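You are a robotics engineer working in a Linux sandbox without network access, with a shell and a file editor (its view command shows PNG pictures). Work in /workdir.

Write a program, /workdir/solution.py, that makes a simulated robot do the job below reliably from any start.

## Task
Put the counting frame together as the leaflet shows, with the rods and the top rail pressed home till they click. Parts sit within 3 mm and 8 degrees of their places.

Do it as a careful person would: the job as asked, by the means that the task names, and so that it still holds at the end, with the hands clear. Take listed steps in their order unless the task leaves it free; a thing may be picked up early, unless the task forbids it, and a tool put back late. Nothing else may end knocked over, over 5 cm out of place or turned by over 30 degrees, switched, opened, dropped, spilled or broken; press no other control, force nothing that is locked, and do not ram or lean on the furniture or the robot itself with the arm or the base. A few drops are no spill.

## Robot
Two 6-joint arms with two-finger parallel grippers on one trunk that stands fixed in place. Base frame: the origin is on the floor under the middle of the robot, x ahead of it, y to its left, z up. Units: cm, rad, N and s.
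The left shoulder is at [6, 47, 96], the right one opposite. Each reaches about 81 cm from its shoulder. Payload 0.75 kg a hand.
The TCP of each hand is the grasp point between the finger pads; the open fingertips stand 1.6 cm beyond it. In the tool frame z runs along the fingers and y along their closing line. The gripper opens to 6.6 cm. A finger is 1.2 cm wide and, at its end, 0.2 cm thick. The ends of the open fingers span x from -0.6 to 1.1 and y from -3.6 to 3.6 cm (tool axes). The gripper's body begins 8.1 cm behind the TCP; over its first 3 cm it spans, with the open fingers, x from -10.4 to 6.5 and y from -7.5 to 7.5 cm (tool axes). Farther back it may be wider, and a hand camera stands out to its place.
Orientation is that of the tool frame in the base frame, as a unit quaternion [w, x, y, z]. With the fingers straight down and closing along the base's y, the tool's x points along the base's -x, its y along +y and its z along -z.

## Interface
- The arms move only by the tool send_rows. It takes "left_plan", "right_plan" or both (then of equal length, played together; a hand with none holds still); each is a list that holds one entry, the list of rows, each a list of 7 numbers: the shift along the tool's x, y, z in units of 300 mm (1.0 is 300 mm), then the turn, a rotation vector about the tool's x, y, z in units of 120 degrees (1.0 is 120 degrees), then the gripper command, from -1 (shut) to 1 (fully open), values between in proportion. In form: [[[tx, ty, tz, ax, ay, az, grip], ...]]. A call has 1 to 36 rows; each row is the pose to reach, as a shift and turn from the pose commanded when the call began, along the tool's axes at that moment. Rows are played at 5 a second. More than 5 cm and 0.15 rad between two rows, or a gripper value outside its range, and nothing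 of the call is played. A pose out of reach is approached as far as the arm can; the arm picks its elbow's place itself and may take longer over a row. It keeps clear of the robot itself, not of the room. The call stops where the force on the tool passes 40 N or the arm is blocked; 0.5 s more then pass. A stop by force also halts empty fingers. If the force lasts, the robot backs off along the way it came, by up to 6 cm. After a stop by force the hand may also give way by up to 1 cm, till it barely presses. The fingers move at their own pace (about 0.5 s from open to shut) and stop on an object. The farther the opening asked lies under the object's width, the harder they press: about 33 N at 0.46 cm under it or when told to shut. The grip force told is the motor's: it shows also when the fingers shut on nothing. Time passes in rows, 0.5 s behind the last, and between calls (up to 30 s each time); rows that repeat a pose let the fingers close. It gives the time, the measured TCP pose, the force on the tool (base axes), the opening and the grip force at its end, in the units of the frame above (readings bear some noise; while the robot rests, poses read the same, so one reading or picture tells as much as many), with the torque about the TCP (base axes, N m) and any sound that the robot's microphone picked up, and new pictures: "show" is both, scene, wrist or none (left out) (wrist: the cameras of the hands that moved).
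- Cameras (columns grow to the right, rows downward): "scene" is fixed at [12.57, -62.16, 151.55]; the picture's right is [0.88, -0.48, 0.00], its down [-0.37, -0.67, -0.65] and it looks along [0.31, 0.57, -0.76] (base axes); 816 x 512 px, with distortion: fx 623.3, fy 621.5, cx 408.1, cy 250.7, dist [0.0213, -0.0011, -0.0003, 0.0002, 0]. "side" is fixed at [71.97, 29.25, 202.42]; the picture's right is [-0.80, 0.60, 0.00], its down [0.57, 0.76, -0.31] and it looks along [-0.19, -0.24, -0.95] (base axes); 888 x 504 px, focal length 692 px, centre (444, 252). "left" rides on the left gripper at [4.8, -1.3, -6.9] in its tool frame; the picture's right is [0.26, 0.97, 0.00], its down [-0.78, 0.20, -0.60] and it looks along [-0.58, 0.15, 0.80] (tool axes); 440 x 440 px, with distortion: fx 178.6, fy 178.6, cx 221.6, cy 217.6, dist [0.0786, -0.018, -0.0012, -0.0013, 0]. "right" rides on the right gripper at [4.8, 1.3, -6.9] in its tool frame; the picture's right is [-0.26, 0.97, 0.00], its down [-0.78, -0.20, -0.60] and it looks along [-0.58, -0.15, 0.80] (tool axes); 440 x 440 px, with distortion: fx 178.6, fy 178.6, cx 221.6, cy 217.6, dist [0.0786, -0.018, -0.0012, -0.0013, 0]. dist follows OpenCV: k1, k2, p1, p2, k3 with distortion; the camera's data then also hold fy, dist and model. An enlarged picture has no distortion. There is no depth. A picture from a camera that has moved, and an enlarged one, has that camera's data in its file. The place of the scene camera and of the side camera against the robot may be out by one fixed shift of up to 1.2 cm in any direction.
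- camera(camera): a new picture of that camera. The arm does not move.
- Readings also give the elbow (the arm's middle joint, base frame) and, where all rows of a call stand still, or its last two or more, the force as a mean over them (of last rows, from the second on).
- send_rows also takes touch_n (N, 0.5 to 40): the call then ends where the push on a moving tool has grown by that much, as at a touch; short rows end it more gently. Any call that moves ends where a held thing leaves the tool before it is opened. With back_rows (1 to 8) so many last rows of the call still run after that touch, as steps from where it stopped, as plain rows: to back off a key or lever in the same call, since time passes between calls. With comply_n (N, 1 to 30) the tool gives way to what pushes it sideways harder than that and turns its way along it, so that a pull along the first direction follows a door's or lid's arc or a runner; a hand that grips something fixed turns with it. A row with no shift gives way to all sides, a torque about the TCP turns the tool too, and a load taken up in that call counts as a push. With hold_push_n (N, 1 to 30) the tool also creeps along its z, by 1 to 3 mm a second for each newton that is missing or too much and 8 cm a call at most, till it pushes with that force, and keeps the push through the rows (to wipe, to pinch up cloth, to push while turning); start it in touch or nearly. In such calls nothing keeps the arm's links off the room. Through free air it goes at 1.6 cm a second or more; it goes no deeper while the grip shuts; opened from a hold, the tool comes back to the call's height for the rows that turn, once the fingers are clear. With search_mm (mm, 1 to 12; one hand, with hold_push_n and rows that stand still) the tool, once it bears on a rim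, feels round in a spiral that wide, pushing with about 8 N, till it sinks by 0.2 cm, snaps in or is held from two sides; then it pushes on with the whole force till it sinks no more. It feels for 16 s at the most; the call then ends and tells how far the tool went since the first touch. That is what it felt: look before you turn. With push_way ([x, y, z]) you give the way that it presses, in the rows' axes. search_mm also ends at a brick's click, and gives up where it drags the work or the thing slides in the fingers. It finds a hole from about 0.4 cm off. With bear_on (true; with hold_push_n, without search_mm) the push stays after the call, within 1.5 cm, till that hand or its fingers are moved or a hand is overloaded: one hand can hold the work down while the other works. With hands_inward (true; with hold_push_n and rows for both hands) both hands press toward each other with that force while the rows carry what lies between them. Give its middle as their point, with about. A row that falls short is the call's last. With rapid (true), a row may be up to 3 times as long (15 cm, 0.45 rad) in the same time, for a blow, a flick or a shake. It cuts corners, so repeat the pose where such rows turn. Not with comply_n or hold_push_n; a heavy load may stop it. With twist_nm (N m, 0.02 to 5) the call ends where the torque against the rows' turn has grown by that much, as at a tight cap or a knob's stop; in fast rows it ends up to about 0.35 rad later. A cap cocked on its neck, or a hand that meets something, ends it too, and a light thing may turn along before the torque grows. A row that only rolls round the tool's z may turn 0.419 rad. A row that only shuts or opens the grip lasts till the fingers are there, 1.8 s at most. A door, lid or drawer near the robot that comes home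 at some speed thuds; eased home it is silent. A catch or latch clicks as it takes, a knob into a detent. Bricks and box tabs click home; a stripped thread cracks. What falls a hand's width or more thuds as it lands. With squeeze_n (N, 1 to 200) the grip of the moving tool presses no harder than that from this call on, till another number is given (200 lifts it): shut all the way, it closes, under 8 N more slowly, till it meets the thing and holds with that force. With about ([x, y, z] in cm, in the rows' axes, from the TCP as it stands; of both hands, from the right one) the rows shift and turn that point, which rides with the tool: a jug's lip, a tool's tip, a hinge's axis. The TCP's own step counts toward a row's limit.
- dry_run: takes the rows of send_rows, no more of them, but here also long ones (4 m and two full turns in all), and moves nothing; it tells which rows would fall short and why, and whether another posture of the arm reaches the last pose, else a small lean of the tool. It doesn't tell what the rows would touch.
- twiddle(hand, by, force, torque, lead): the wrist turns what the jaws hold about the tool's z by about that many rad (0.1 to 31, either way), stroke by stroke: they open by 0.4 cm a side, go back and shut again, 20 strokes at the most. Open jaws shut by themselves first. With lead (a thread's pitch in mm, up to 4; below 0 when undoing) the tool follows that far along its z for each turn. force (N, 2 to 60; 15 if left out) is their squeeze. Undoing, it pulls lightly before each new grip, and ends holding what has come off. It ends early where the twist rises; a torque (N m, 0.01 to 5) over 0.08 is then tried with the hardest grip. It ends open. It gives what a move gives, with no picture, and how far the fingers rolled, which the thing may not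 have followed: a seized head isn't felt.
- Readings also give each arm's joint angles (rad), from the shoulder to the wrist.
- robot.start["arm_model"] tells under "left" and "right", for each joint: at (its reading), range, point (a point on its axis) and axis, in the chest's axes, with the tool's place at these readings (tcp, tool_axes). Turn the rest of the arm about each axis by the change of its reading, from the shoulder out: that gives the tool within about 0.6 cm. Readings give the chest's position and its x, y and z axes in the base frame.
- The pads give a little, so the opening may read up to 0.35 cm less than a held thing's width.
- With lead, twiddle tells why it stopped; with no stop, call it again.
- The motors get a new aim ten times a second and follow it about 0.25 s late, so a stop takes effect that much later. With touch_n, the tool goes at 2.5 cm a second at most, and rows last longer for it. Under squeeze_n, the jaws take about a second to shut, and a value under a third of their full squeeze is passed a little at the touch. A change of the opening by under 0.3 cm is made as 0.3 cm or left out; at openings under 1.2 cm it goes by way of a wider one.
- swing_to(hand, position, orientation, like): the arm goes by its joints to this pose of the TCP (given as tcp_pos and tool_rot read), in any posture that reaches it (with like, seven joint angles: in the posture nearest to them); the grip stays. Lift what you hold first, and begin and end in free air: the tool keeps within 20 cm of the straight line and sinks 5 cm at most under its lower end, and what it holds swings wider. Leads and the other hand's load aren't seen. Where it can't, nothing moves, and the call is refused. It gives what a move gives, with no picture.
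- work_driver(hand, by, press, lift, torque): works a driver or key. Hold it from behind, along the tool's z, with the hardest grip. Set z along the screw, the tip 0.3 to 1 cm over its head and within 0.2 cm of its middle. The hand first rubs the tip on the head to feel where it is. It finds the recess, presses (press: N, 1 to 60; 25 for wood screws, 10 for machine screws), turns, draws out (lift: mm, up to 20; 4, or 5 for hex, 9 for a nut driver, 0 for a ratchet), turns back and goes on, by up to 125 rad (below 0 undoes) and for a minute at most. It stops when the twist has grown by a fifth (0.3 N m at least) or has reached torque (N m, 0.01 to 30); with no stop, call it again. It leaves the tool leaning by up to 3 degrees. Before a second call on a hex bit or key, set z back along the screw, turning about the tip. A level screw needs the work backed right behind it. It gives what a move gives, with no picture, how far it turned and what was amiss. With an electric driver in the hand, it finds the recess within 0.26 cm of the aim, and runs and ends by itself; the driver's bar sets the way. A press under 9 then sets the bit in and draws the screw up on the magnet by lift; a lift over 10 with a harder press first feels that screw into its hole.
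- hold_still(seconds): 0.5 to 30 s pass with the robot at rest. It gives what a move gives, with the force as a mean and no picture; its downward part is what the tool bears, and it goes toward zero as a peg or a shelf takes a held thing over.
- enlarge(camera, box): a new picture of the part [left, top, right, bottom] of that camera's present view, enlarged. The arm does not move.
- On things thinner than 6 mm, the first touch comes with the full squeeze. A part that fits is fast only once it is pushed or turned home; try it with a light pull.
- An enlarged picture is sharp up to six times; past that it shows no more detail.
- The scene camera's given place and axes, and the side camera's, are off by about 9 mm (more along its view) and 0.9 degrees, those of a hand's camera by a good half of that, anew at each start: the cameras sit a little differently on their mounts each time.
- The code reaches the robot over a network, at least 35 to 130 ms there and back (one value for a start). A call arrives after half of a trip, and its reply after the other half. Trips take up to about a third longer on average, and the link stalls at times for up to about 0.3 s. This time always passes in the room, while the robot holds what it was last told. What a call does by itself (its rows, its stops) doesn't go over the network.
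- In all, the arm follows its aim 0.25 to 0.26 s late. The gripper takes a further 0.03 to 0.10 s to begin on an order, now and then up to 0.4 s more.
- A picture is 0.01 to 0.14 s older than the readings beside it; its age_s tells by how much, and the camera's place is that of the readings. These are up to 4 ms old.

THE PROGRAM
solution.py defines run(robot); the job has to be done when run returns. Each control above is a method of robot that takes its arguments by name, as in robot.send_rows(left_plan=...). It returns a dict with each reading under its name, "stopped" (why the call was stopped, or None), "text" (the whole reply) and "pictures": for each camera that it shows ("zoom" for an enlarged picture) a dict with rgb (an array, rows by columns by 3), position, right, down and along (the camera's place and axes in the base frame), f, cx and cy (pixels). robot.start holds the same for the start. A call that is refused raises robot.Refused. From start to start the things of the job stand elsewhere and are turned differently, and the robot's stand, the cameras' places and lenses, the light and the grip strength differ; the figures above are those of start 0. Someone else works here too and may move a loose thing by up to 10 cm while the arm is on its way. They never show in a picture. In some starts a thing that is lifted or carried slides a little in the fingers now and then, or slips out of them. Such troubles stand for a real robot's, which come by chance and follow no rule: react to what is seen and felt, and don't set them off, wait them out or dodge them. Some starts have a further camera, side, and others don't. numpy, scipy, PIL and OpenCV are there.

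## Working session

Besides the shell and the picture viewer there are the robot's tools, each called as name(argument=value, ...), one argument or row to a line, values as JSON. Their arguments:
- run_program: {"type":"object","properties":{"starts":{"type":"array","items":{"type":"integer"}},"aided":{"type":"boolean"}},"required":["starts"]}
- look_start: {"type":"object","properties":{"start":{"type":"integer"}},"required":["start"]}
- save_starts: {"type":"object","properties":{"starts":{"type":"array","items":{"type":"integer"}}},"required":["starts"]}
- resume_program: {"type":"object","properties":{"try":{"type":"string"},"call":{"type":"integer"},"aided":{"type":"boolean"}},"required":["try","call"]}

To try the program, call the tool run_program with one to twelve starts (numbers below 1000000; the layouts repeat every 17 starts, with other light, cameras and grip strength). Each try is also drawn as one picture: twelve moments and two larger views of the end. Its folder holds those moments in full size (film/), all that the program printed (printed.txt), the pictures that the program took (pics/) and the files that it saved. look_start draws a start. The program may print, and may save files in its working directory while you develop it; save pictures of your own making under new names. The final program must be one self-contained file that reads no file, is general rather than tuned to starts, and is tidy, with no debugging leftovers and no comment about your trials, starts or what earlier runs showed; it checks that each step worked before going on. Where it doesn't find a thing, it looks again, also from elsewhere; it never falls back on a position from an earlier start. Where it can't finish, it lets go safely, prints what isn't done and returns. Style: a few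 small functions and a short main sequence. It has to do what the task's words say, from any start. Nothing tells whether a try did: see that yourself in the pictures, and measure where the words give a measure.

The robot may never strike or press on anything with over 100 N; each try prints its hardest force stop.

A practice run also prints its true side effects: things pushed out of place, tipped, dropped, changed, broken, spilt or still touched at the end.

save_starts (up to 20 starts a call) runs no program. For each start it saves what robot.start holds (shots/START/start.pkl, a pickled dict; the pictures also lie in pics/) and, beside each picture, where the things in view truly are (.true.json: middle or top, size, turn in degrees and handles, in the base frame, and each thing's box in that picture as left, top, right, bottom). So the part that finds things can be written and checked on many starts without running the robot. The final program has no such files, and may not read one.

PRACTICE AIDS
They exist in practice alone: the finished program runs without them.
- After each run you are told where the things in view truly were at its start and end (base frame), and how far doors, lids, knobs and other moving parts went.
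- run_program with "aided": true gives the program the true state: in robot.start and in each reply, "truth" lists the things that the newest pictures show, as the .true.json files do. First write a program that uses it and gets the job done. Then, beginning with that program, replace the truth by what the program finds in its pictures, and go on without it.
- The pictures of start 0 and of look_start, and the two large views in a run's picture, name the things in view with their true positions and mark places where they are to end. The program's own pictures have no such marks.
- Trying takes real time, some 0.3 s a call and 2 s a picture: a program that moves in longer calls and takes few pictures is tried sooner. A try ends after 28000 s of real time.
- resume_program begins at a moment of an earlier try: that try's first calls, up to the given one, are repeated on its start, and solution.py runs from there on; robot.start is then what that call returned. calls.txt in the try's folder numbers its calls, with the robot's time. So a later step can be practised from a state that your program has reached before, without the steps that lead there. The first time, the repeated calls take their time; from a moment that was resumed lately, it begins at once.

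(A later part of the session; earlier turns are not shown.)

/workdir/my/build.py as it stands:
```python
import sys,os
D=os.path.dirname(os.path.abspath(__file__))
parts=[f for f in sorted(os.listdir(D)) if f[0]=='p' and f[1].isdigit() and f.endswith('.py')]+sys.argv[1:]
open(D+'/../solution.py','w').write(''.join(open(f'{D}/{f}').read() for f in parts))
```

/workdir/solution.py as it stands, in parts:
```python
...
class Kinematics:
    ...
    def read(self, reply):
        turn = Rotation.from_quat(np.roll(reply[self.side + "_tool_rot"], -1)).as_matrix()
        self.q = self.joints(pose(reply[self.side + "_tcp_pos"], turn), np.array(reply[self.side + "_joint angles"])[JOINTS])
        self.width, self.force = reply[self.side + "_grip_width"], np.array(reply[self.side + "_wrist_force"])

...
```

```bash
cd /workdir/my; cat p7_plan.py p8_job.py p9_main.py; cat rec.py
```

```text
# ---------------------------------------------------------------- choosing a grasp

def hold(point, finger, pitch):
    """The tool's pose in a part's axes that puts a point of the fingers on a point of the part."""
    return facing(point, 0, pitch) @ pose(-np.array(finger))


CORNER, PAD, RIDGE = (0.83, 0, 1.6), (0.3, 0, 0.6), (1.26, 0, 0.3)
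BAR_HOLDS = [hold((-x, 0, 0.12), CORNER, pitch) for x, pitch in ((5.3, 42), (5.3, 35), (5.3, 50), (6.6, 45), (6.6, 52), (4, 25), (2, 10))]
HOLDS = {"bead": [hold((0.25, 0, 0.15 - BEAD / 2), CORNER, pitch) for pitch in (35, 40, 45, 30, 50, 54, 20, 8)],
         "rod": [hold((0, 0, height), PAD, pitch) for height, pitch in ((10.5, 40), (9.3, 45), (12, 35), (8.3, 50), (12.5, 30))],
         "beam": BAR_HOLDS, "rail": BAR_HOLDS}
PRESSES = {"rod": (ROD, RIDGE, (70, 64)), "rail": (1.8, CORNER, (40, 50, 30))}
WIDTH = {"bead": 3.6, "rod": 0.8, "beam": 2.6, "rail": 2.6}
GAPE, SLACK = 1.6, 0.6

# The ways to a part and to its place, as (up, back) from the grasp.
TO_PART = {"bead": [(4, 1), (0, 0)], "rod": [(1, 4), (0, 0), (4.5, 0)], "beam": [(4, 0), (0, 0)], "rail": [(4, 0), (0, 0)]}
TO_PLACE = {"bead": [(4, 0), (0, 0)], "rod": [(4, 0), (0, 0), (1, 3)], "beam": [(7.5, 0), (0, 0), (3, 0)], "rail": [(4, 0), (0, 0)]}


def spun(frame, degrees):
    return frame @ pose(turn=UP * np.radians(degrees))


def ease(bench, arm, tool, way, width, thing):
    """How well an arm can follow a way to a tool pose: the clearance, less a little for awkward postures."""
    targets = [withdrawn(tool, *stop) for stop in way]
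    if max(map(arm.stretch, targets)) > REACH:
        return -np.inf
    postures = [arm.posture(targets[0])]
    for target in targets[1:]:
        postures.append(arm.solve(target, postures[-1]) if arm.allows(postures[-1]) else None)
    if not all(map(arm.allows, postures)):
        return -np.inf
    bend, leeway, spare = min(q[4] for q in postures), min(map(arm.leeway, postures)), REACH - max(map(arm.stretch, targets))
    room = min(1.0, *(bench.clearance(arm, q, width, ignore=thing) for q in postures))
    return room - np.maximum(0, [0.3 - bend, 0.14 - leeway, 3 - spare, 1.2 - spare]) @ [4, 8, 0.1, 0.7]


def best_spin(bench, arm, thing, frame, grasp, way, width):
    """The turn of a part's frame about its own axis, among those that look alike, that suits the arm best."""
    outward = unit((frame[:3, 3] - arm.pivots[1]) * [1, 1, 0])
    frames = [spun(frame, spin) for spin in range(0, 360, 180 if width and thing.name in ("beam", "rail") else 8)]
    best = -np.inf, None
    for cost, frame in sorted(((0.2 * (1 - frame[:3, 0] @ outward), frame) for frame in frames), key=lambda pair: pair[0]):
        if best[0] < 0.95 - cost:
            best = max(best, (ease(bench, arm, frame @ grasp, way, width, thing) - cost, frame), key=lambda pair: pair[0])
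    return best


def plan(bench, things, place, way):
    """The room, and the part, arm, hold and frames at both ends, of the best way to take one of the things to a place."""
    name, best = things[0].name, (-np.inf, None)
    for (rank, grasp), arm in product(enumerate(HOLDS[name]), sorted(bench.arms, key=lambda arm: arm is not bench.active)):
        cost = 0.03 * rank + 0.05 * (arm is not bench.active)
        if best[0] > 0.7 - cost:
            continue
        there, end = best_spin(bench, arm, things[0], place, grasp, way, WIDTH[name] + SLACK)
        for thing in sorted(things, key=lambda thing: norm(thing.place - arm.pivots[1])):
            if max(best[0], -0.3) < min(there, 0.7) - cost:
                here, start = best_spin(bench, arm, thing, thing.pose, grasp, TO_PART[name], WIDTH[name] + GAPE)
                best = max(best, (min(here, there) - cost, (thing, arm, grasp, start, end)), key=lambda pair: pair[0])
    return best


def free_spots(bench, name, leaving=()):
    """Frames for a part on the bare table, with room all round, the nearest to the middle of the robot first."""
    room = np.minimum(bench.scenery.room + 1.5, depth_in(~footprints([t for t in bench.things if t.place[2] < bench.table + 3 and t not in leaving])))
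    size = SHAPES[name][1][0].corners.max(0)
    room = cv2.erode(room, np.ones((1, 1 + 2 * int((size[0] - size[1]) / CELL))))
    cells = peaks(np.minimum(room, size[1] + 3.5) - 0.08 * norm(GRID - [40, -4], axis=2) + 10 * (room > size[1] + 1.5), 5, 13)
    return [pose([*GRID[cell], bench.table + (name == "bead") * BEAD / 2], UP * np.pi / 2) for cell in cells[:8]]


def plan_relay(bench, things, place, least):
    """A way to put one of the things on a spot from where it can go on to its place with more than the least room."""
    name, best = things[0].name, (least, None)
    for spot in free_spots(bench, name, things if len(things) == 1 else ()):
        before, things[0].pose = things[0].pose, spot
        onward = plan(bench, things[:1], place, TO_PLACE[name])[0]
        things[0].pose = before
        if onward > best[0]:
            room, choice = plan(bench, things, spot, TO_PART[name])
            best = max(best, (min(room, onward), choice), key=lambda pair: pair[0])
        if best[0] > 0.5:
            break
    return best[1]


def plan_press(bench, thing):
    """The arm and the tool's pose with which the shut fingers bear on top of a part."""
    height, finger, pitches = PRESSES[thing.name]
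    options = []
    for (rank, pitch), arm in product(enumerate(pitches), bench.arms):
        grasp = hold(UP * height, finger, pitch)
        score, frame = best_spin(bench, arm, thing, thing.pose, grasp, [(3, 0), (0, 0)], 0)
        options.append((score - 0.1 * rank - 0.2 * (arm is not bench.active), arm, frame, grasp))
    score, arm, frame, grasp = max(options, key=lambda option: option[0])
    note("plan press", score, arm.side, frame[:2, 0])  # dev
    if score < -0.2:
        raise Missed("the %s's top is out of reach" % thing.name)
    return arm, inverse(thing.pose) @ frame @ grasp


# ---------------------------------------------------------------- handling the parts

FAINT = 0.12
SLIDES = sorted((pose([x, 0, z], [0, turn, 0]) for x, z, turn in product((0, -0.3, 0.3, -0.7, 0.7), (0, -0.3, 0.3, -0.7, 0.7), (0, -0.15, 0.15))),
                key=lambda slide: norm(twist(slide) * [1, 1, 1, 1, 3, 1]))


def raised(frame, height):
    return frame @ pose(UP * height)


def sight(bench, thing, view):
    """Corrects the pose of a thing, and of all that rides on it, from a view."""
    group, before = bench.group(thing), thing.pose
    if view.arm.held:
        view.arm.held.pose = view.tool @ view.arm.in_hand
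    if thing is bench.stand:
        move(group, levelled(before))
    turn = {"bead": 0, "rod": (0.02, 0.02, 0), "stand": (0.008, 0.008, 0.02)}.get(thing.name, (0, 0, 0.02))
    match = locate(group, [view], (0.3, 0.3, 0.1), turn, bench.things, (16, 8, 4, 2, 2), ample=FAINT)
    note("sight", thing.name, round(match, 2), thing.place - before[:3, 3], *[thing.pose[:2, 2] * 100] * (thing.name == "stand"), view=view)  # dev
    if match < 0.45:
        move(group, before)
        raise Missed("the %s isn't where it was" % thing.name)


def holds(arm):
    return -0.45 < arm.width - WIDTH[arm.held.name] < 0.15


def sight_held(bench, arm, view):
    """Corrects the pose of the held part in the hand."""
    thing = arm.held
    if not holds(arm):
        raise Missed("the %s has slipped" % thing.name)
    thing.pose = view.tool @ arm.in_hand
    if thing.name == "bead":
        view = arm.look_closely(view, thing.points)
    pads = view.tool @ pose(PAD)
    starts = [pads @ slide @ inverse(pose(PAD)) @ arm.in_hand for slide in SLIDES]
    match = search(thing, view, starts, (0.2, 0.05, 0.2), (0.02, 0.08, 0.02), bench.things, (20, 14, 10, 5, 3, 2), pads,
                   0.35 if view.enlarged else FAINT)
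    note("held", thing.name, round(match, 2), twist(inverse(pads) @ thing.pose @ inverse(arm.in_hand) @ pose(PAD)), arm.width, view=view)  # dev
    if match < 0.42:
        raise Missed("the %s has shifted in the fingers" % thing.name)
    arm.in_hand = inverse(view.tool) @ thing.pose


def let_go(arm, up, back):
    arm.grip(min(max(arm.width, WIDTH[arm.held.name]) + SLACK, 6.6))
    arm.held = None
    arm.slide(withdrawn(arm.tool(), up, back))


def pick(bench, thing, arm, grasp, frame):
    """Takes a part, turned like this frame, with this hold and lifts it clear."""
    way, thing.pose = TO_PART[thing.name], frame
    arm.grip(WIDTH[thing.name] + GAPE)
    bench.travel(arm, arm.posture(withdrawn(thing.pose @ grasp, *way[0])))
    sight(bench, thing.base or thing, arm.look())
    arm.come_down(withdrawn(thing.pose @ grasp, *np.multiply(way[0], 0.5)), [0, 0, 1], 0.25)
    sight(bench, thing, arm.look())
    arm.slide(thing.pose @ grasp, 0.6)
    note("at grasp", twist(inverse(thing.pose @ grasp) @ arm.tool()))  # dev
    arm.grip(0)
    arm.held, arm.in_hand, thing.base = thing, inverse(grasp), None
    if not holds(arm):
        let_go(arm, *way[0])
        raise Missed("the %s isn't between the fingers" % thing.name)
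    arm.slide(raised(thing.pose, 4.5) @ grasp, 1.0)
    sight_held(bench, arm, arm.look())


def set_down(bench, arm, frame):
    """Puts the held part on the table."""
    bench.travel(arm, arm.posture(withdrawn(frame @ inverse(arm.in_hand), 4, 1)))
    arm.come_down(raised(frame, 0.05) @ inverse(arm.in_hand), arm.in_hand[:3, 3], 1)
    arm.held.pose = frame
    let_go(arm, 4, 1)


def put_aside(bench, arm):
    """Lays the held part on a free spot of the table."""
    thing = arm.held
    rest = pose([-7.5, 0, 0.7], [0, np.radians(75), 0]) if thing.name == "rod" else pose(UP * 0.5)
    options = (best_spin(bench, arm, thing, spot, rest @ inverse(arm.in_hand), [(4, 1), (0, 0)], WIDTH[thing.name] + SLACK)
               for spot in free_spots(bench, "beam" if thing.name == "rod" else thing.name, [thing]))
    room, spot = max(options, key=lambda pair: min(pair[0], 0.5), default=(-np.inf, None))
    if room < -0.4:
        raise Missed("there is no room to put the %s down" % thing.name)
    set_down(bench, arm, spot @ rest)


def fetch(bench, name, colour, place):
    """Picks up a part for a place; one that no hand can take there directly is first moved to a better spot."""
    things = bench.loose(name, colour)
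    if not things:
        raise Missed("no %s %s can be found" % (colour or "loose", name))
    room, choice = plan(bench, things, place, TO_PLACE[name])
    note("PLAN", name, colour, room)  # dev
    if room < 0.4 and name != "rod" and (relay := plan_relay(bench, things, place, room + 0.2)):
        note("RELAY", relay[0].place, relay[1].side, relay[4][:3, 3])  # dev
        pick(bench, *relay[:4])
        set_down(bench, relay[1], relay[4])
        room, choice = plan(bench, things, place, TO_PLACE[name])
    if room < -0.2:
        raise Missed("no %s is in reach" % name)
    note("  with", choice[1].side, room, choice[0].place, "pitch", round(np.degrees(np.arccos(-choice[2][2, 2]))), "az", *[round(np.degrees(np.arctan2(f[1, 0], f[0, 0]))) for f in choice[3:]])  # dev
    pick(bench, *choice[:4])


def carry(bench, arm, seat):
    """Carries the held part to above its seat; gives that seat, turned as suits the hold."""
    name = arm.held.name
    room, end = best_spin(bench, arm, arm.held, bench.stand.pose @ seat, inverse(arm.in_hand), TO_PLACE[name], WIDTH[name] + SLACK)
    note("carry", room)  # dev
    if room < -0.4:
        raise Missed("the %s can't be put in place as it is held" % name)
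    bench.travel(arm, arm.posture(withdrawn(end @ inverse(arm.in_hand), *TO_PLACE[name][0])))
    return inverse(bench.stand.pose) @ end


def line_up(bench, arm, seat, height):
    """Brings the held part to a height over its seat in the stand, as the hand's camera sees them."""
    for extra in (0.5, 0):
        view = arm.look()
        sight_held(bench, arm, view)
        sight(bench, bench.stand, view)
        arm.come_down(bench.stand.pose @ raised(seat, height + extra) @ inverse(arm.in_hand), arm.in_hand[:3, 3], 0.1 + extra)


def lower(bench, arm, seat, height):
    """Lowers the held part to a height over its seat, with a light push if it drags; gives by how much it stays above."""
    target, trim = bench.stand.pose @ raised(seat, height), arm.trim
    arm.slide(target @ inverse(arm.in_hand), 0.3)
    note("lowered", height, twist(inverse(target) @ arm.tool() @ arm.in_hand), arm.force)  # dev
    if 0.25 < (inverse(target) @ arm.tool() @ arm.in_hand)[2, 3] < 0.55 and arm.held.name != "rod":
        for arm.trim in (trim + 6 * arm.give(arm.in_hand[:3, 3]), trim):
            arm.follow([arm.goal] * 2)
            note("  pushed", twist(inverse(target) @ arm.tool() @ arm.in_hand), arm.force)  # dev
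    return (inverse(target) @ arm.tool() @ arm.in_hand)[2, 3]


def engage(bench, arm, seat, meet):
    """Starts the held part on its pegs or in its hole, which it meets at this height over the seat; gives the aim that did."""
    for offset in ((0, 0), (-0.17, 0), (0.17, 0), (0, 0.17), (0, -0.17), (-0.3, 0)):
        aim = seat @ pose([*offset, 0])
        line_up(bench, arm, aim, meet + 0.4)
        if lower(bench, arm, aim, meet - 0.6) < 0.28:
            return aim
        note("BLOCKED", offset)  # dev
        arm.slide(withdrawn(arm.tool(), 2, 0))
    raise Missed("the %s doesn't go on" % arm.held.name)


def press(arm, point):
    """Bears down on a point that rides with the tool, ever harder, till something clicks."""
    trim, clicks = arm.trim, arm.clicks
    for force in range(4, 48, 4):
        arm.trim = trim + force * arm.give(point)
        arm.follow([arm.goal] * 2)
        miss = apply(arm.tool(), point) - apply(arm.tool(arm.goal), point)
        note("press", force, miss, twist(arm.tool() @ inverse(arm.tool(arm.goal)))[3:] * 100, arm.force)  # dev
        if arm.clicks > clicks or norm(arm.force) > 34 or norm(miss) > 1.2:
            break
    arm.trim = trim
    arm.follow([arm.goal] * 2)


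def press_home(bench, thing):
    """Presses a part down with the shut fingers."""
    arm, grasp = plan_press(bench, thing)
    finger, before = PRESSES[thing.name][1], bench.stand.pose
    arm.grip(0)
    bench.travel(arm, arm.posture(withdrawn(thing.pose @ grasp, 3, 0)))
    sight(bench, bench.stand, arm.look())
    arm.come_down(withdrawn(thing.pose @ grasp, 0.4, 0), finger, 0.12)
    arm.slide(withdrawn(thing.pose @ grasp, -0.1, 0), 0.3)
    press(arm, finger)
    arm.slide(withdrawn(thing.pose @ grasp, 3, 0))
    move(bench.group(bench.stand), before)


def look_for(bench, name, colour, seat):
    """Looks at a seat from in front and then from the sides; gives the part if it is there."""
    arm, stand = bench.active, bench.stand
    for azimuth in np.array([12, -15, 35]) * (1 if arm.side == "right" else -1):
        middle = apply(stand.pose @ seat, SHAPES[name][1][0].middle)
        bench.travel(arm, arm.posture(withdrawn(facing(middle, azimuth, 39), 9.5, 10)))
        arm.grip(6.6)
        view = arm.look()
        sight(bench, stand, view)
        thing = part(name, stand.pose @ seat, colour)
        if name == "bead":
            other = part(name, stand.pose @ raised(seat, BEAD), colour); note("  absent", locate([other], [view], (0.05, 0.05, 0.2), 0, bench.things + [thing], (4, 2, 2), ample=FAINT))  # dev
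        match = locate([thing], [view], (0.05, 0.05, 0.2), 0, bench.things, (4, 2, 2), ample=FAINT)
        off = thing.place - (stand.pose @ seat)[:3, 3]
        note("INSPECT", name, match, off, view=view)  # dev
        if match > 0.55 and abs(off[2]) < 0.45:
            thing.base, thing.seat, thing.pose = stand, seat, stand.pose @ seat
            return thing
    return None


# ---------------------------------------------------------------- the job

# Per part: the height in the stand at which it meets its hole or pegs, at which it is let go, and the way back.
FITTING = {"rod": (BASE, SOCKET + 0.2, (1, 3)), "bead": (SOCKET + ROD + BEAD / 2, SOCKET + ROD - 0.4, (4, 0)),
           "beam": (PIN, SHOULDER + 0.1, (7, 0)), "rail": (PIN, CROWN, (4, 0))}


def steps():
    """The leaflet's steps: each part with its colour and its seat in the stand."""
    def row(name, height, colours=(None,) * 3):
        return [(name, colour, pose([k * PITCH, 0, height])) for k, colour in zip((1, 0, -1), colours)]

    layers = [("yellow",) * 3] * 3 + [("yellow", "green", "yellow")]
    return [*row("rod", SOCKET), *(step for k, colours in enumerate(layers) for step in row("bead", BASE + BEAD * (k + 0.5), colours)),
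            ("beam", None, pose(UP * SHOULDER)), *row("bead", SHOULDER + 1.2 + BEAD / 2, ("red",) * 3), ("rail", None, pose(UP * CROWN))]


def put_on(bench, name, colour, seat):
    """Fetches a part, unless a hand has it already, and leaves it on the stand."""
    meet, release, way_back = FITTING[name]
    seat = pose([*seat[:2, 3], release])
    if not bench.active.held:
        fetch(bench, name, colour, bench.stand.pose @ seat)
    arm = bench.active
    seat = engage(bench, arm, carry(bench, arm, seat), meet - release)
    for height in np.linspace(meet - release - 0.6, 0, int(meet - release) + 1)[1:]:
        if lower(bench, arm, seat, height) > 0.5:
            break
    if name in ("beam", "rail"): sight_held(bench, arm, arm.look()); note("  at", twist(inverse(bench.stand.pose @ seat) @ arm.held.pose))  # dev
    thing = arm.held
    thing.pose = arm.tool() @ arm.in_hand
    let_go(arm, *way_back)
    bench.things.remove(thing)


def back_off(bench, keep):
    """Takes the working hand up out of trouble; it keeps its part only if told to and if it still holds it well."""
    arm = bench.active
    if arm.held and arm.width < 0.3:
        bench.things.remove(arm.held)
        arm.held = None
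    if arm.tool()[2, 3] < bench.table + 24:
        arm.slide(withdrawn(arm.tool(), 5, 0))
    if arm.held and not (keep and holds(arm)):
        put_aside(bench, arm)


def do_step(bench, name, colour, seat):
    """Puts a part in its place and sees that it is there; after a mishap it looks round and tries again."""
    thing, clicks = None, bench.clicks
    for attempt in range(TRIES):
        try:
            if attempt or not bench.scenery:
                back_off(bench, keep=attempt % 2)
                bench.survey()
            if not thing:
                thing = attempt and not bench.active.held and look_for(bench, name, colour, seat)
                if not thing:
                    put_on(bench, name, colour, seat)
                    thing = look_for(bench, name, colour, seat)
                if not thing:
                    raise Missed("the %s isn't in its place" % name)
                bench.things.append(thing)
            if name in PRESSES and bench.clicks == clicks:
                press_home(bench, thing)
                if bench.clicks == clicks:
                    raise Missed("the %s hasn't clicked" % name)
            return True
        except (Missed, bench.active.robot.Refused) as trouble:
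            print("Trying again:", trouble)
            note("MISSED", trouble)  # dev
    return False


TRIES = 4


def run(robot):
    bench, todo = Bench(robot), steps()
    todo = [s for i, s in enumerate(todo) if i in globals().get("ONLY", range(99))]  # dev
    while todo and do_step(bench, *todo[0]):
        todo.pop(0)
    if todo:
        print("Not done:", ", ".join("%s %s" % (colour, name) if colour else name for name, colour, _ in todo))
    bench.park()


import pickle as _pk, traceback as _tb, time as _time, os as _os
_LOG = open("log.txt", "w"); _N = [0]; _CAL = {}
_survey = Bench.survey
def _s(b):
    _survey(b); _CAL or _CAL.update(err={a.side: a.errors for a in b.arms}, white={a.side: a.white for a in b.arms}, table=b.table, things=[(t.name, t.colour, t.pose) for t in b.things])
    note("survey", len(b.things), b.table, b.stand.place)
Bench.survey = _s
def note(*a, view=None):
    if view is not None:
        _N[0] += 1
        im = view.rgb.clip(0, 255).astype("u1")[..., ::-1]; S = 880 / im.shape[1]
        im = cv2.resize(im, None, fx=S, fy=S, interpolation=cv2.INTER_CUBIC)
        for t in getattr(locate, "traces", []):
            if t.view is view:
                for p, o in zip(t.project(t.points), t.matches() > 0.08):
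                    cv2.circle(im, tuple(int(v) for v in ((p + .5) * S - .5) * 8), 9, (0, 255, 0) if o else (255, 0, 255), -1, cv2.LINE_AA, 3)
        _os.makedirs("v", exist_ok=True); cv2.imwrite("v/%03d.jpg" % _N[0], im[::-1, ::-1]); a += ("v%d" % _N[0],)
    print("[%d]" % len(REC.log), *[round(float(x), 2) if isinstance(x, float) else x for x in a], file=_LOG, flush=True)
class _Rec:
    def __init__(s, robot):
        s._r, s.start, s.Refused, s.log, s.old = robot, robot.start, robot.Refused, [], []
        if globals().get("RESUME"):
            L = _pk.load(open(RESUME[0], "rb")); s.start, s.old = L["start"], L["log"][:RESUME[1]]
    def __getattr__(s, name):
        def call(**kw):
            if len(s.log) < len(s.old):
                n, k, r = s.old[len(s.log)]; s.log.append((n, k, r))
                assert n == name, ("diverged", len(s.log), n, name)
                if isinstance(r, str): raise s.Refused(r)
                return {**r, "pictures": {c: {**p, "rgb": cv2.imdecode(p["rgb"], 1)} for c, p in r.get("pictures", {}).items()}}
            try:
                r = getattr(s._r, name)(**kw)
            except s.Refused as e:
                s.log.append((name, kw, str(e))); note("REFUSED", name, str(e)[:300]); raise
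            k = dict(r)
            if "pictures" in k:
                k["pictures"] = {c: {**p, "rgb": cv2.imencode(".png", p["rgb"])[1]} for c, p in r["pictures"].items()}
            s.log.append((name, kw, k))
            if "truth" in r and name in ("camera", "enlarge"):
                T = r["truth"]; T = T["things"] if isinstance(T, dict) else T
                for t in T:
                    if "stand" in str(t.get("name")) and name == "camera" and _N[1:] != [str(t["centre"])]: _N[1:] = [str(t["centre"])]; note("TRUE stand", t["centre"], t["tilt"])
            if r.get("stopped"): note("STOP", r["stopped"][:130])
            for l in r["text"].split("\n"):
                if any(w in l for w in ("heard", "reach", "short")): note("TEXT", l[:200])
            return r
        return call
_run = run
def run(robot):
    np.set_printoptions(precision=2, suppress=True, linewidth=200)
    globals()["REC"] = rec = _Rec(robot)
    try:
        _run(rec)
    except Exception:
        print(_tb.format_exc()[-700:]); note(_tb.format_exc())
    finally:
        _pk.dump(dict(start=rec.start, log=rec.log, cal=_CAL), open("rec.pkl", "wb"))
```

```bash
cd /workdir/my; python build.py rec.py; python -c "import ast;ast.parse(open('../solution.py').read())"
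```

```text
(no output)
```

run_program(
  starts=[0,2,3,4],
  aided=true,
)

```text
start 0: the program ran to its end; ended at 1217 s after 747 calls; force stops 0; side effects: none; picture: runs/018_start0/film.png
truly, at the start (base frame, cm): counting frame stand middle [57.3, -9.2, 81.6], turned -93.0 degrees; yellow counting bead middle [44.4, 18.6, 73.9], turned -119.0 degrees; yellow counting bead middle [45.3, -37.6, 73.9], turned 52.0 degrees; yellow counting bead middle [67.2, 17.1, 73.9], turned -35.0 degrees; yellow counting bead middle [48.3, 10.8, 73.9], turned 10.0 degrees; red counting bead middle [37.8, 17.2, 73.9], turned -117.0 degrees; yellow counting bead middle [37.3, -36.8, 73.9], turned 148.0 degrees; yellow counting bead middle [50.9, 20.0, 73.9], turned 98.0 degrees; yellow counting bead middle [35.1, 1.2, 73.9], turned -91.0 degrees; green counting bead middle [47.7, -19.9, 73.9], turned -71.0 degrees; red counting bead middle [46.4, -30.2, 73.9], turned 177.0 degrees; yellow counting bead middle [34.2, -10.0, 73.9], turned 30.0 degrees; yellow counting bead middle [41.2, 7.5, 73.9], turned 64.0 degrees; yellow counting bead middle [56.1, -24.1, 73.9], turned 21.0 degrees; yellow counting bead middle [39.2, -25.3, 73.9], turned 156.0 degrees; red counting bead middle [58.4, 11.2, 73.9], turned 111.0 degrees
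truly, at the end (base frame, cm): counting frame stand middle [57.1, -9.5, 81.6], turned -93.0 degrees; yellow counting bead middle [57.1, -9.5, 80.1], turned 170.0 degrees; yellow counting bead middle [56.9, -13.8, 76.3], turned 122.0 degrees; yellow counting bead middle [56.8, -13.7, 82.0], turned -73.0 degrees; yellow counting bead middle [57.3, -5.3, 82.0], turned -8.0 degrees; red counting bead middle [37.8, 17.2, 73.9], turned -117.0 degrees; yellow counting bead middle [57.3, -5.3, 76.3], turned -152.0 degrees; yellow counting bead middle [56.9, -13.7, 80.1], turned 86.0 degrees; yellow counting bead middle [57.1, -9.5, 78.2], turned -77.0 degrees; green counting bead middle [57.1, -9.6, 82.0], turned -58.0 degrees; red counting bead middle [46.4, -30.2, 73.9], turned 177.0 degrees; yellow counting bead middle [57.3, -5.3, 78.2], turned 66.0 degrees; yellow counting bead middle [56.9, -13.7, 78.2], turned 76.0 degrees; yellow counting bead middle [57.3, -5.3, 80.1], turned -28.0 degrees; yellow counting bead middle [57.1, -9.5, 76.3], turned 171.0 degrees; red counting bead middle [58.4, 11.2, 73.9], turned 111.0 degrees
Trying again: the beam isn't in its place
Trying again: no loose beam can be found
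Trying again: no loose beam can be found
Trying again: no loose beam can be found
Not done: beam, red bead, red bead, red bead, rail

start 2: the program ran to its end; ended at 1327 s after 805 calls; force stops 0; side effects: none; picture: runs/018_start2/film.png
truly, at the start (base frame, cm): counting frame stand middle [51.6, -4.9, 81.6], turned -100.0 degrees; yellow counting bead middle [53.4, 26.2, 73.9], turned -57.0 degrees; yellow counting bead middle [41.6, -25.5, 73.9], turned 0.0 degrees; yellow counting bead middle [44.1, 22.9, 73.9], turned -23.0 degrees; yellow counting bead middle [57.1, 16.6, 73.9], turned 127.0 degrees; red counting bead middle [48.3, 10.1, 73.9], turned -86.0 degrees; yellow counting bead middle [52.8, -36.4, 73.9], turned 131.0 degrees; yellow counting bead middle [37.1, 21.2, 73.9], turned -145.0 degrees; yellow counting bead middle [39.1, 11.9, 73.9], turned -14.0 degrees; green counting bead middle [34.1, -27.8, 73.9], turned -145.0 degrees; red counting bead middle [40.3, -15.6, 73.9], turned 64.0 degrees; yellow counting bead middle [50.3, 16.5, 73.9], turned -9.0 degrees; yellow counting bead middle [30.1, 15.9, 73.9], turned 0.0 degrees; yellow counting bead middle [59.8, -32.7, 73.9], turned -173.0 degrees; yellow counting bead middle [35.7, -36.5, 73.9], turned 166.0 degrees; red counting bead middle [57.2, 9.9, 73.9], turned -96.0 degrees
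truly, at the end (base frame, cm): counting frame stand middle [51.6, -4.9, 81.6], turned -98.0 degrees; yellow counting bead middle [51.0, -9.1, 80.1], turned -77.0 degrees; yellow counting bead middle [51.6, -4.9, 76.3], turned 33.0 degrees; yellow counting bead middle [51.6, -4.8, 80.1], turned 16.0 degrees; yellow counting bead middle [51.0, -9.0, 82.0], turned 127.0 degrees; red counting bead middle [51.7, -4.8, 86.7], turned -123.0 degrees; yellow counting bead middle [51.6, -4.9, 78.2], turned -140.0 degrees; yellow counting bead middle [52.2, -0.7, 80.1], turned 29.0 degrees; yellow counting bead middle [51.1, -9.1, 78.2], turned -5.0 degrees; green counting bead middle [51.7, -4.9, 82.0], turned -120.0 degrees; red counting bead middle [52.2, -0.7, 86.7], turned 97.0 degrees; yellow counting bead middle [52.2, -0.7, 82.0], turned -50.0 degrees; yellow counting bead middle [52.3, -0.7, 78.2], turned -36.0 degrees; yellow counting bead middle [51.0, -9.0, 76.3], turned -85.0 degrees; yellow counting bead middle [52.3, -0.7, 76.3], turned -128.0 degrees; red counting bead middle [51.0, -9.0, 86.7], turned -133.0 degrees
Trying again: the rail isn't where it was
Trying again: the rail isn't where it was
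Trying again: the rail isn't where it was
Trying again: the rail isn't where it was
Not done: rail

start 3: the program ran to its end; ended at 1437 s after 844 calls; force stops 0; side effects: none; picture: runs/018_start3/film.png
truly, at the start (base frame, cm): counting frame stand middle [57.0, -9.3, 81.6], turned -85.0 degrees; yellow counting bead middle [54.5, 6.4, 73.9], turned -58.0 degrees; yellow counting bead middle [36.8, -35.5, 73.9], turned 107.0 degrees; yellow counting bead middle [38.7, 8.7, 73.9], turned -124.0 degrees; yellow counting bead middle [45.2, 6.9, 73.9], turned 40.0 degrees; red counting bead middle [54.6, 13.3, 73.9], turned -9.0 degrees; yellow counting bead middle [52.1, -31.5, 73.9], turned -89.0 degrees; yellow counting bead middle [65.1, 18.7, 73.9], turned -31.0 degrees; yellow counting bead middle [38.3, 18.2, 73.9], turned -169.0 degrees; green counting bead middle [61.5, -41.6, 73.9], turned -28.0 degrees; red counting bead middle [45.0, -32.5, 73.9], turned -136.0 degrees; yellow counting bead middle [55.0, 20.4, 73.9], turned -153.0 degrees; yellow counting bead middle [47.5, 19.4, 73.9], turned -169.0 degrees; yellow counting bead middle [37.4, -21.5, 73.9], turned 99.0 degrees; yellow counting bead middle [45.7, -23.6, 73.9], turned 116.0 degrees; red counting bead middle [61.0, 9.6, 73.9], turned -160.0 degrees
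truly, at the end (base frame, cm): counting frame stand middle [57.3, -9.5, 81.6], turned -88.0 degrees; yellow counting bead middle [57.2, -5.3, 82.0], turned -110.0 degrees; yellow counting bead middle [57.2, -5.2, 76.3], turned 121.0 degrees; yellow counting bead middle [57.4, -9.5, 78.2], turned -102.0 degrees; yellow counting bead middle [57.5, -13.6, 78.2], turned 51.0 degrees; red counting bead middle [57.3, -9.5, 86.7], turned -4.0 degrees; yellow counting bead middle [57.2, -5.3, 78.2], turned -6.0 degrees; yellow counting bead middle [57.5, -13.6, 82.0], turned -59.0 degrees; yellow counting bead middle [57.2, -5.2, 80.1], turned -155.0 degrees; green counting bead middle [57.4, -9.5, 82.0], turned 98.0 degrees; red counting bead middle [57.2, -5.3, 86.7], turned -123.0 degrees; yellow counting bead middle [57.5, -13.6, 80.1], turned 145.0 degrees; yellow counting bead middle [57.4, -9.5, 80.1], turned 174.0 degrees; yellow counting bead middle [57.4, -9.5, 76.3], turned 89.0 degrees; yellow counting bead middle [57.5, -13.7, 76.3], turned -176.0 degrees; red counting bead middle [57.5, -13.7, 86.7], turned -137.0 degrees
Trying again: the rail isn't in its place
Trying again: the right arm has no clear way

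start 4: the program ran to its end; ended at 1203 s after 767 calls; force stops 0; side effects: none; picture: runs/018_start4/film.png
truly, at the start (base frame, cm): counting frame stand middle [48.7, -16.2, 81.6], turned -88.0 degrees; yellow counting bead middle [26.4, 8.6, 73.9], turned 69.0 degrees; yellow counting bead middle [24.7, -19.2, 73.9], turned -51.0 degrees; yellow counting bead middle [45.2, 0.9, 73.9], turned 2.0 degrees; yellow counting bead middle [28.2, 1.8, 73.9], turned -62.0 degrees; red counting bead middle [36.1, 12.1, 73.9], turned -162.0 degrees; yellow counting bead middle [35.3, -38.5, 73.9], turned -178.0 degrees; yellow counting bead middle [43.7, 13.3, 73.9], turned -104.0 degrees; yellow counting bead middle [52.3, 15.6, 73.9], turned -122.0 degrees; green counting bead middle [34.7, -44.8, 73.9], turned -42.0 degrees; red counting bead middle [30.1, -26.3, 73.9], turned -99.0 degrees; yellow counting bead middle [51.0, 6.2, 73.9], turned -161.0 degrees; yellow counting bead middle [29.6, 16.6, 73.9], turned 41.0 degrees; yellow counting bead middle [42.5, -32.3, 73.9], turned -84.0 degrees; yellow counting bead middle [36.3, -29.1, 73.9], turned 102.0 degrees; red counting bead middle [36.9, 0.9, 73.9], turned 8.0 degrees
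truly, at the end (base frame, cm): counting frame stand middle [48.6, -16.2, 81.6], turned -87.0 degrees; yellow counting bead middle [48.8, -20.4, 78.2], turned 31.0 degrees; yellow counting bead middle [48.5, -16.2, 76.3], turned -171.0 degrees; yellow counting bead middle [48.4, -12.0, 80.1], turned 46.0 degrees; yellow counting bead middle [48.6, -16.2, 78.2], turned -101.0 degrees; red counting bead middle [48.9, -20.4, 86.7], turned -149.0 degrees; yellow counting bead middle [48.4, -12.1, 76.3], turned -99.0 degrees; yellow counting bead middle [48.4, -12.0, 82.0], turned -113.0 degrees; yellow counting bead middle [48.9, -20.4, 82.0], turned -30.0 degrees; green counting bead middle [48.6, -16.2, 82.0], turned 59.0 degrees; red counting bead middle [48.4, -12.0, 86.7], turned -123.0 degrees; yellow counting bead middle [48.8, -20.4, 80.1], turned -119.0 degrees; yellow counting bead middle [48.6, -16.2, 80.1], turned 23.0 degrees; yellow counting bead middle [48.4, -12.0, 78.2], turned -13.0 degrees; yellow counting bead middle [48.8, -20.4, 76.3], turned 166.0 degrees; red counting bead middle [48.6, -16.2, 86.7], turned -19.0 degrees
Trying again: the rail isn't where it was
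Trying again: the rail isn't where it was
Trying again: the rail isn't where it was
Trying again: the rail isn't where it was
Not done: rail
```

```bash
cd /workdir; for s in 0 2 3 4; do echo == $s; grep -nE "MISSED|BLOCKED|STOP|REFUSED|RELAY" runs/018_start$s/log.txt; done; echo; grep -n -A40 "PLAN beam" runs/018_start0/log.txt | head -70
```

```text
== 0
275:[357] RELAY [43.7  18.75 74.06] left [41.33  4.33 74.06]
305:[403] RELAY [50.23 20.23 74.06] left [41.33  4.33 74.06]
338:[451] RELAY [47.67 10.98 74.06] left [41.33  4.33 74.06]
388:[524] RELAY [66.54 17.45 74.06] left [41.33  4.33 74.06]
417:[570] RELAY [46.39 -6.47 73.11] right [46.   -4.   73.11]
470:[634] MISSED the beam isn't in its place
505:[672] MISSED no loose beam can be found
540:[709] MISSED no loose beam can be found
575:[746] MISSED no loose beam can be found
== 2
286:[379] RELAY [53.6  26.23 74.31] left [41.33 11.   74.31]
360:[485] RELAY [57.24 16.71 74.31] left [41.33 11.   74.31]
456:[620] RELAY [57.39  9.98 74.31] left [40.   -4.   74.31]
489:[671] MISSED the rail isn't where it was
512:[715] MISSED the rail isn't where it was
536:[759] MISSED the rail isn't where it was
560:[803] MISSED the rail isn't where it was
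== 3
290:[370] RELAY [47.87 19.73 73.96] left [42.33  4.   73.96]
320:[414] RELAY [55.36 20.76 73.96] left [42.33  4.   73.96]
399:[527] RELAY [65.53 19.08 73.96] left [42.33  4.   73.96]
478:[636] RELAY [54.99 13.69 73.96] left [44.33 -2.33 73.96]
506:[680] RELAY [61.43  9.92 73.96] left [44.33 -2.33 73.96]
561:[756] MISSED the rail isn't in its place
591:[793] RELAY [ 55.92 -46.96  73.01] right [41.67 -4.   73.01]
592:[794] MISSED the right arm has no clear way
== 4
65:[82] BLOCKED (0, 0)
345:[456] RELAY [52.58 15.38 73.78] left [44.   -1.33 73.78]
474:[633] MISSED the rail isn't where it was
502:[677] MISSED the rail isn't where it was
526:[721] MISSED the rail isn't where it was
550:[765] MISSED the rail isn't where it was

416:[570] PLAN beam None 0.11
417-[570] RELAY [46.39 -6.47 73.11] right [46.   -4.   73.11]
418-[573] sight beam 0.9 [-0.14  0.01  0.25] v155
419-[574] come_down [-0.05 -0.16 -0.4 ]
420-[575] come_down [0.04 0.05 0.16]
421-[576] come_down [-0.01  0.03  0.17]
422-[577] come_down [ 0.08  0.02 -0.03]
423-[578] sight beam 0.88 [ 0.01 -0.09 -0.03] v156
424-[579] at grasp [ 0.02  0.02  0.11 -0.    0.   -0.  ]
425-[582] held beam 0.76 [-0.19  0.02 -0.16  0.01 -0.01  0.  ] 2.48 v157
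426-[584] come_down [0.1  0.23 0.26]
427-[585] come_down [0.18 0.12 0.27]
428-[586] come_down [0.07 0.01 0.24]
429-[587] come_down [-0.06  0.07  0.25]
430-[588] come_down [0.06 0.08 0.24]
431-[590]   with right 0.73 [46.   -4.   73.11] pitch 35 az 90 88
432-[594] sight beam 0.9 [-0.   -0.19  0.11] v158
433-[595] come_down [0.43 0.15 0.28]
434-[596] come_down [-0.07  0.04 -0.08]
435-[597] sight beam 0.82 [-0.    0.07  0.03] v159
436-[598] at grasp [-0.02  0.12  0.02 -0.01 -0.   -0.  ]
437-[601] held beam 0.89 [-0.15  0.02  0.    0.01 -0.    0.  ] 2.48 v160
438-[601] carry 0.66
439-[605] held beam 0.8 [ 0.    0.   -0.01  0.    0.    0.  ] 2.48 v161
440-[605] sight stand 0.83 [-0.02 -0.01 -0.07] [ 0.06 -0.57] v162
441-[606] come_down [ 0.05  0.02 -0.28]
442-[607] come_down [ 0.03 -0.13 -0.22]
443-[608] come_down [ 0.1  -0.11 -0.04]
444-[609] held beam 0.81 [-0.01 -0.    0.01  0.   -0.   -0.  ] 2.48 v163
445-[609] sight stand 0.81 [0.05 0.01 0.11] [ 0.02 -0.42] v164
446-[610] come_down [0.05 0.1  0.16]
447-[611] come_down [-0.02 -0.09 -0.03]
448-[612] lowered 5.05 [ 0.05 -0.07  0.44 -0.   -0.01 -0.  ] [3.7 2.8 6.6]
449-[613]   pushed [-0.    0.18 -0.77  0.01  0.01  0.  ] [5.7 4.5 7.1]
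450-[614]   pushed [ 0.01  0.22 -0.71  0.01  0.   -0.  ] [-1.5  0.8  1.1]
451-[615] lowered 4.04 [ 0.01 -0.05  0.11  0.   -0.01 -0.  ] [5.9 2.2 5. ]
452-[616] lowered 3.03 [ 0.01 -0.03  0.19 -0.   -0.01 -0.  ] [5.9 2.1 6.2]
453-[617] lowered 2.02 [ 0.02 -0.04  0.3  -0.   -0.01 -0.  ] [4.5 2.  5.1]
454-[618]   pushed [-0.05  0.13 -0.71  0.01  0.01  0.  ] [-2.2  2.2  5.4]
455-[619]   pushed [-0.05  0.09 -0.64  0.01  0.   -0.  ] [-18.6  -4.9  -1.9]
456-[620] lowered 1.01 [-0.07 -0.04  0.36  0.01 -0.   -0.01] [4.2 0.6 7.6]
```

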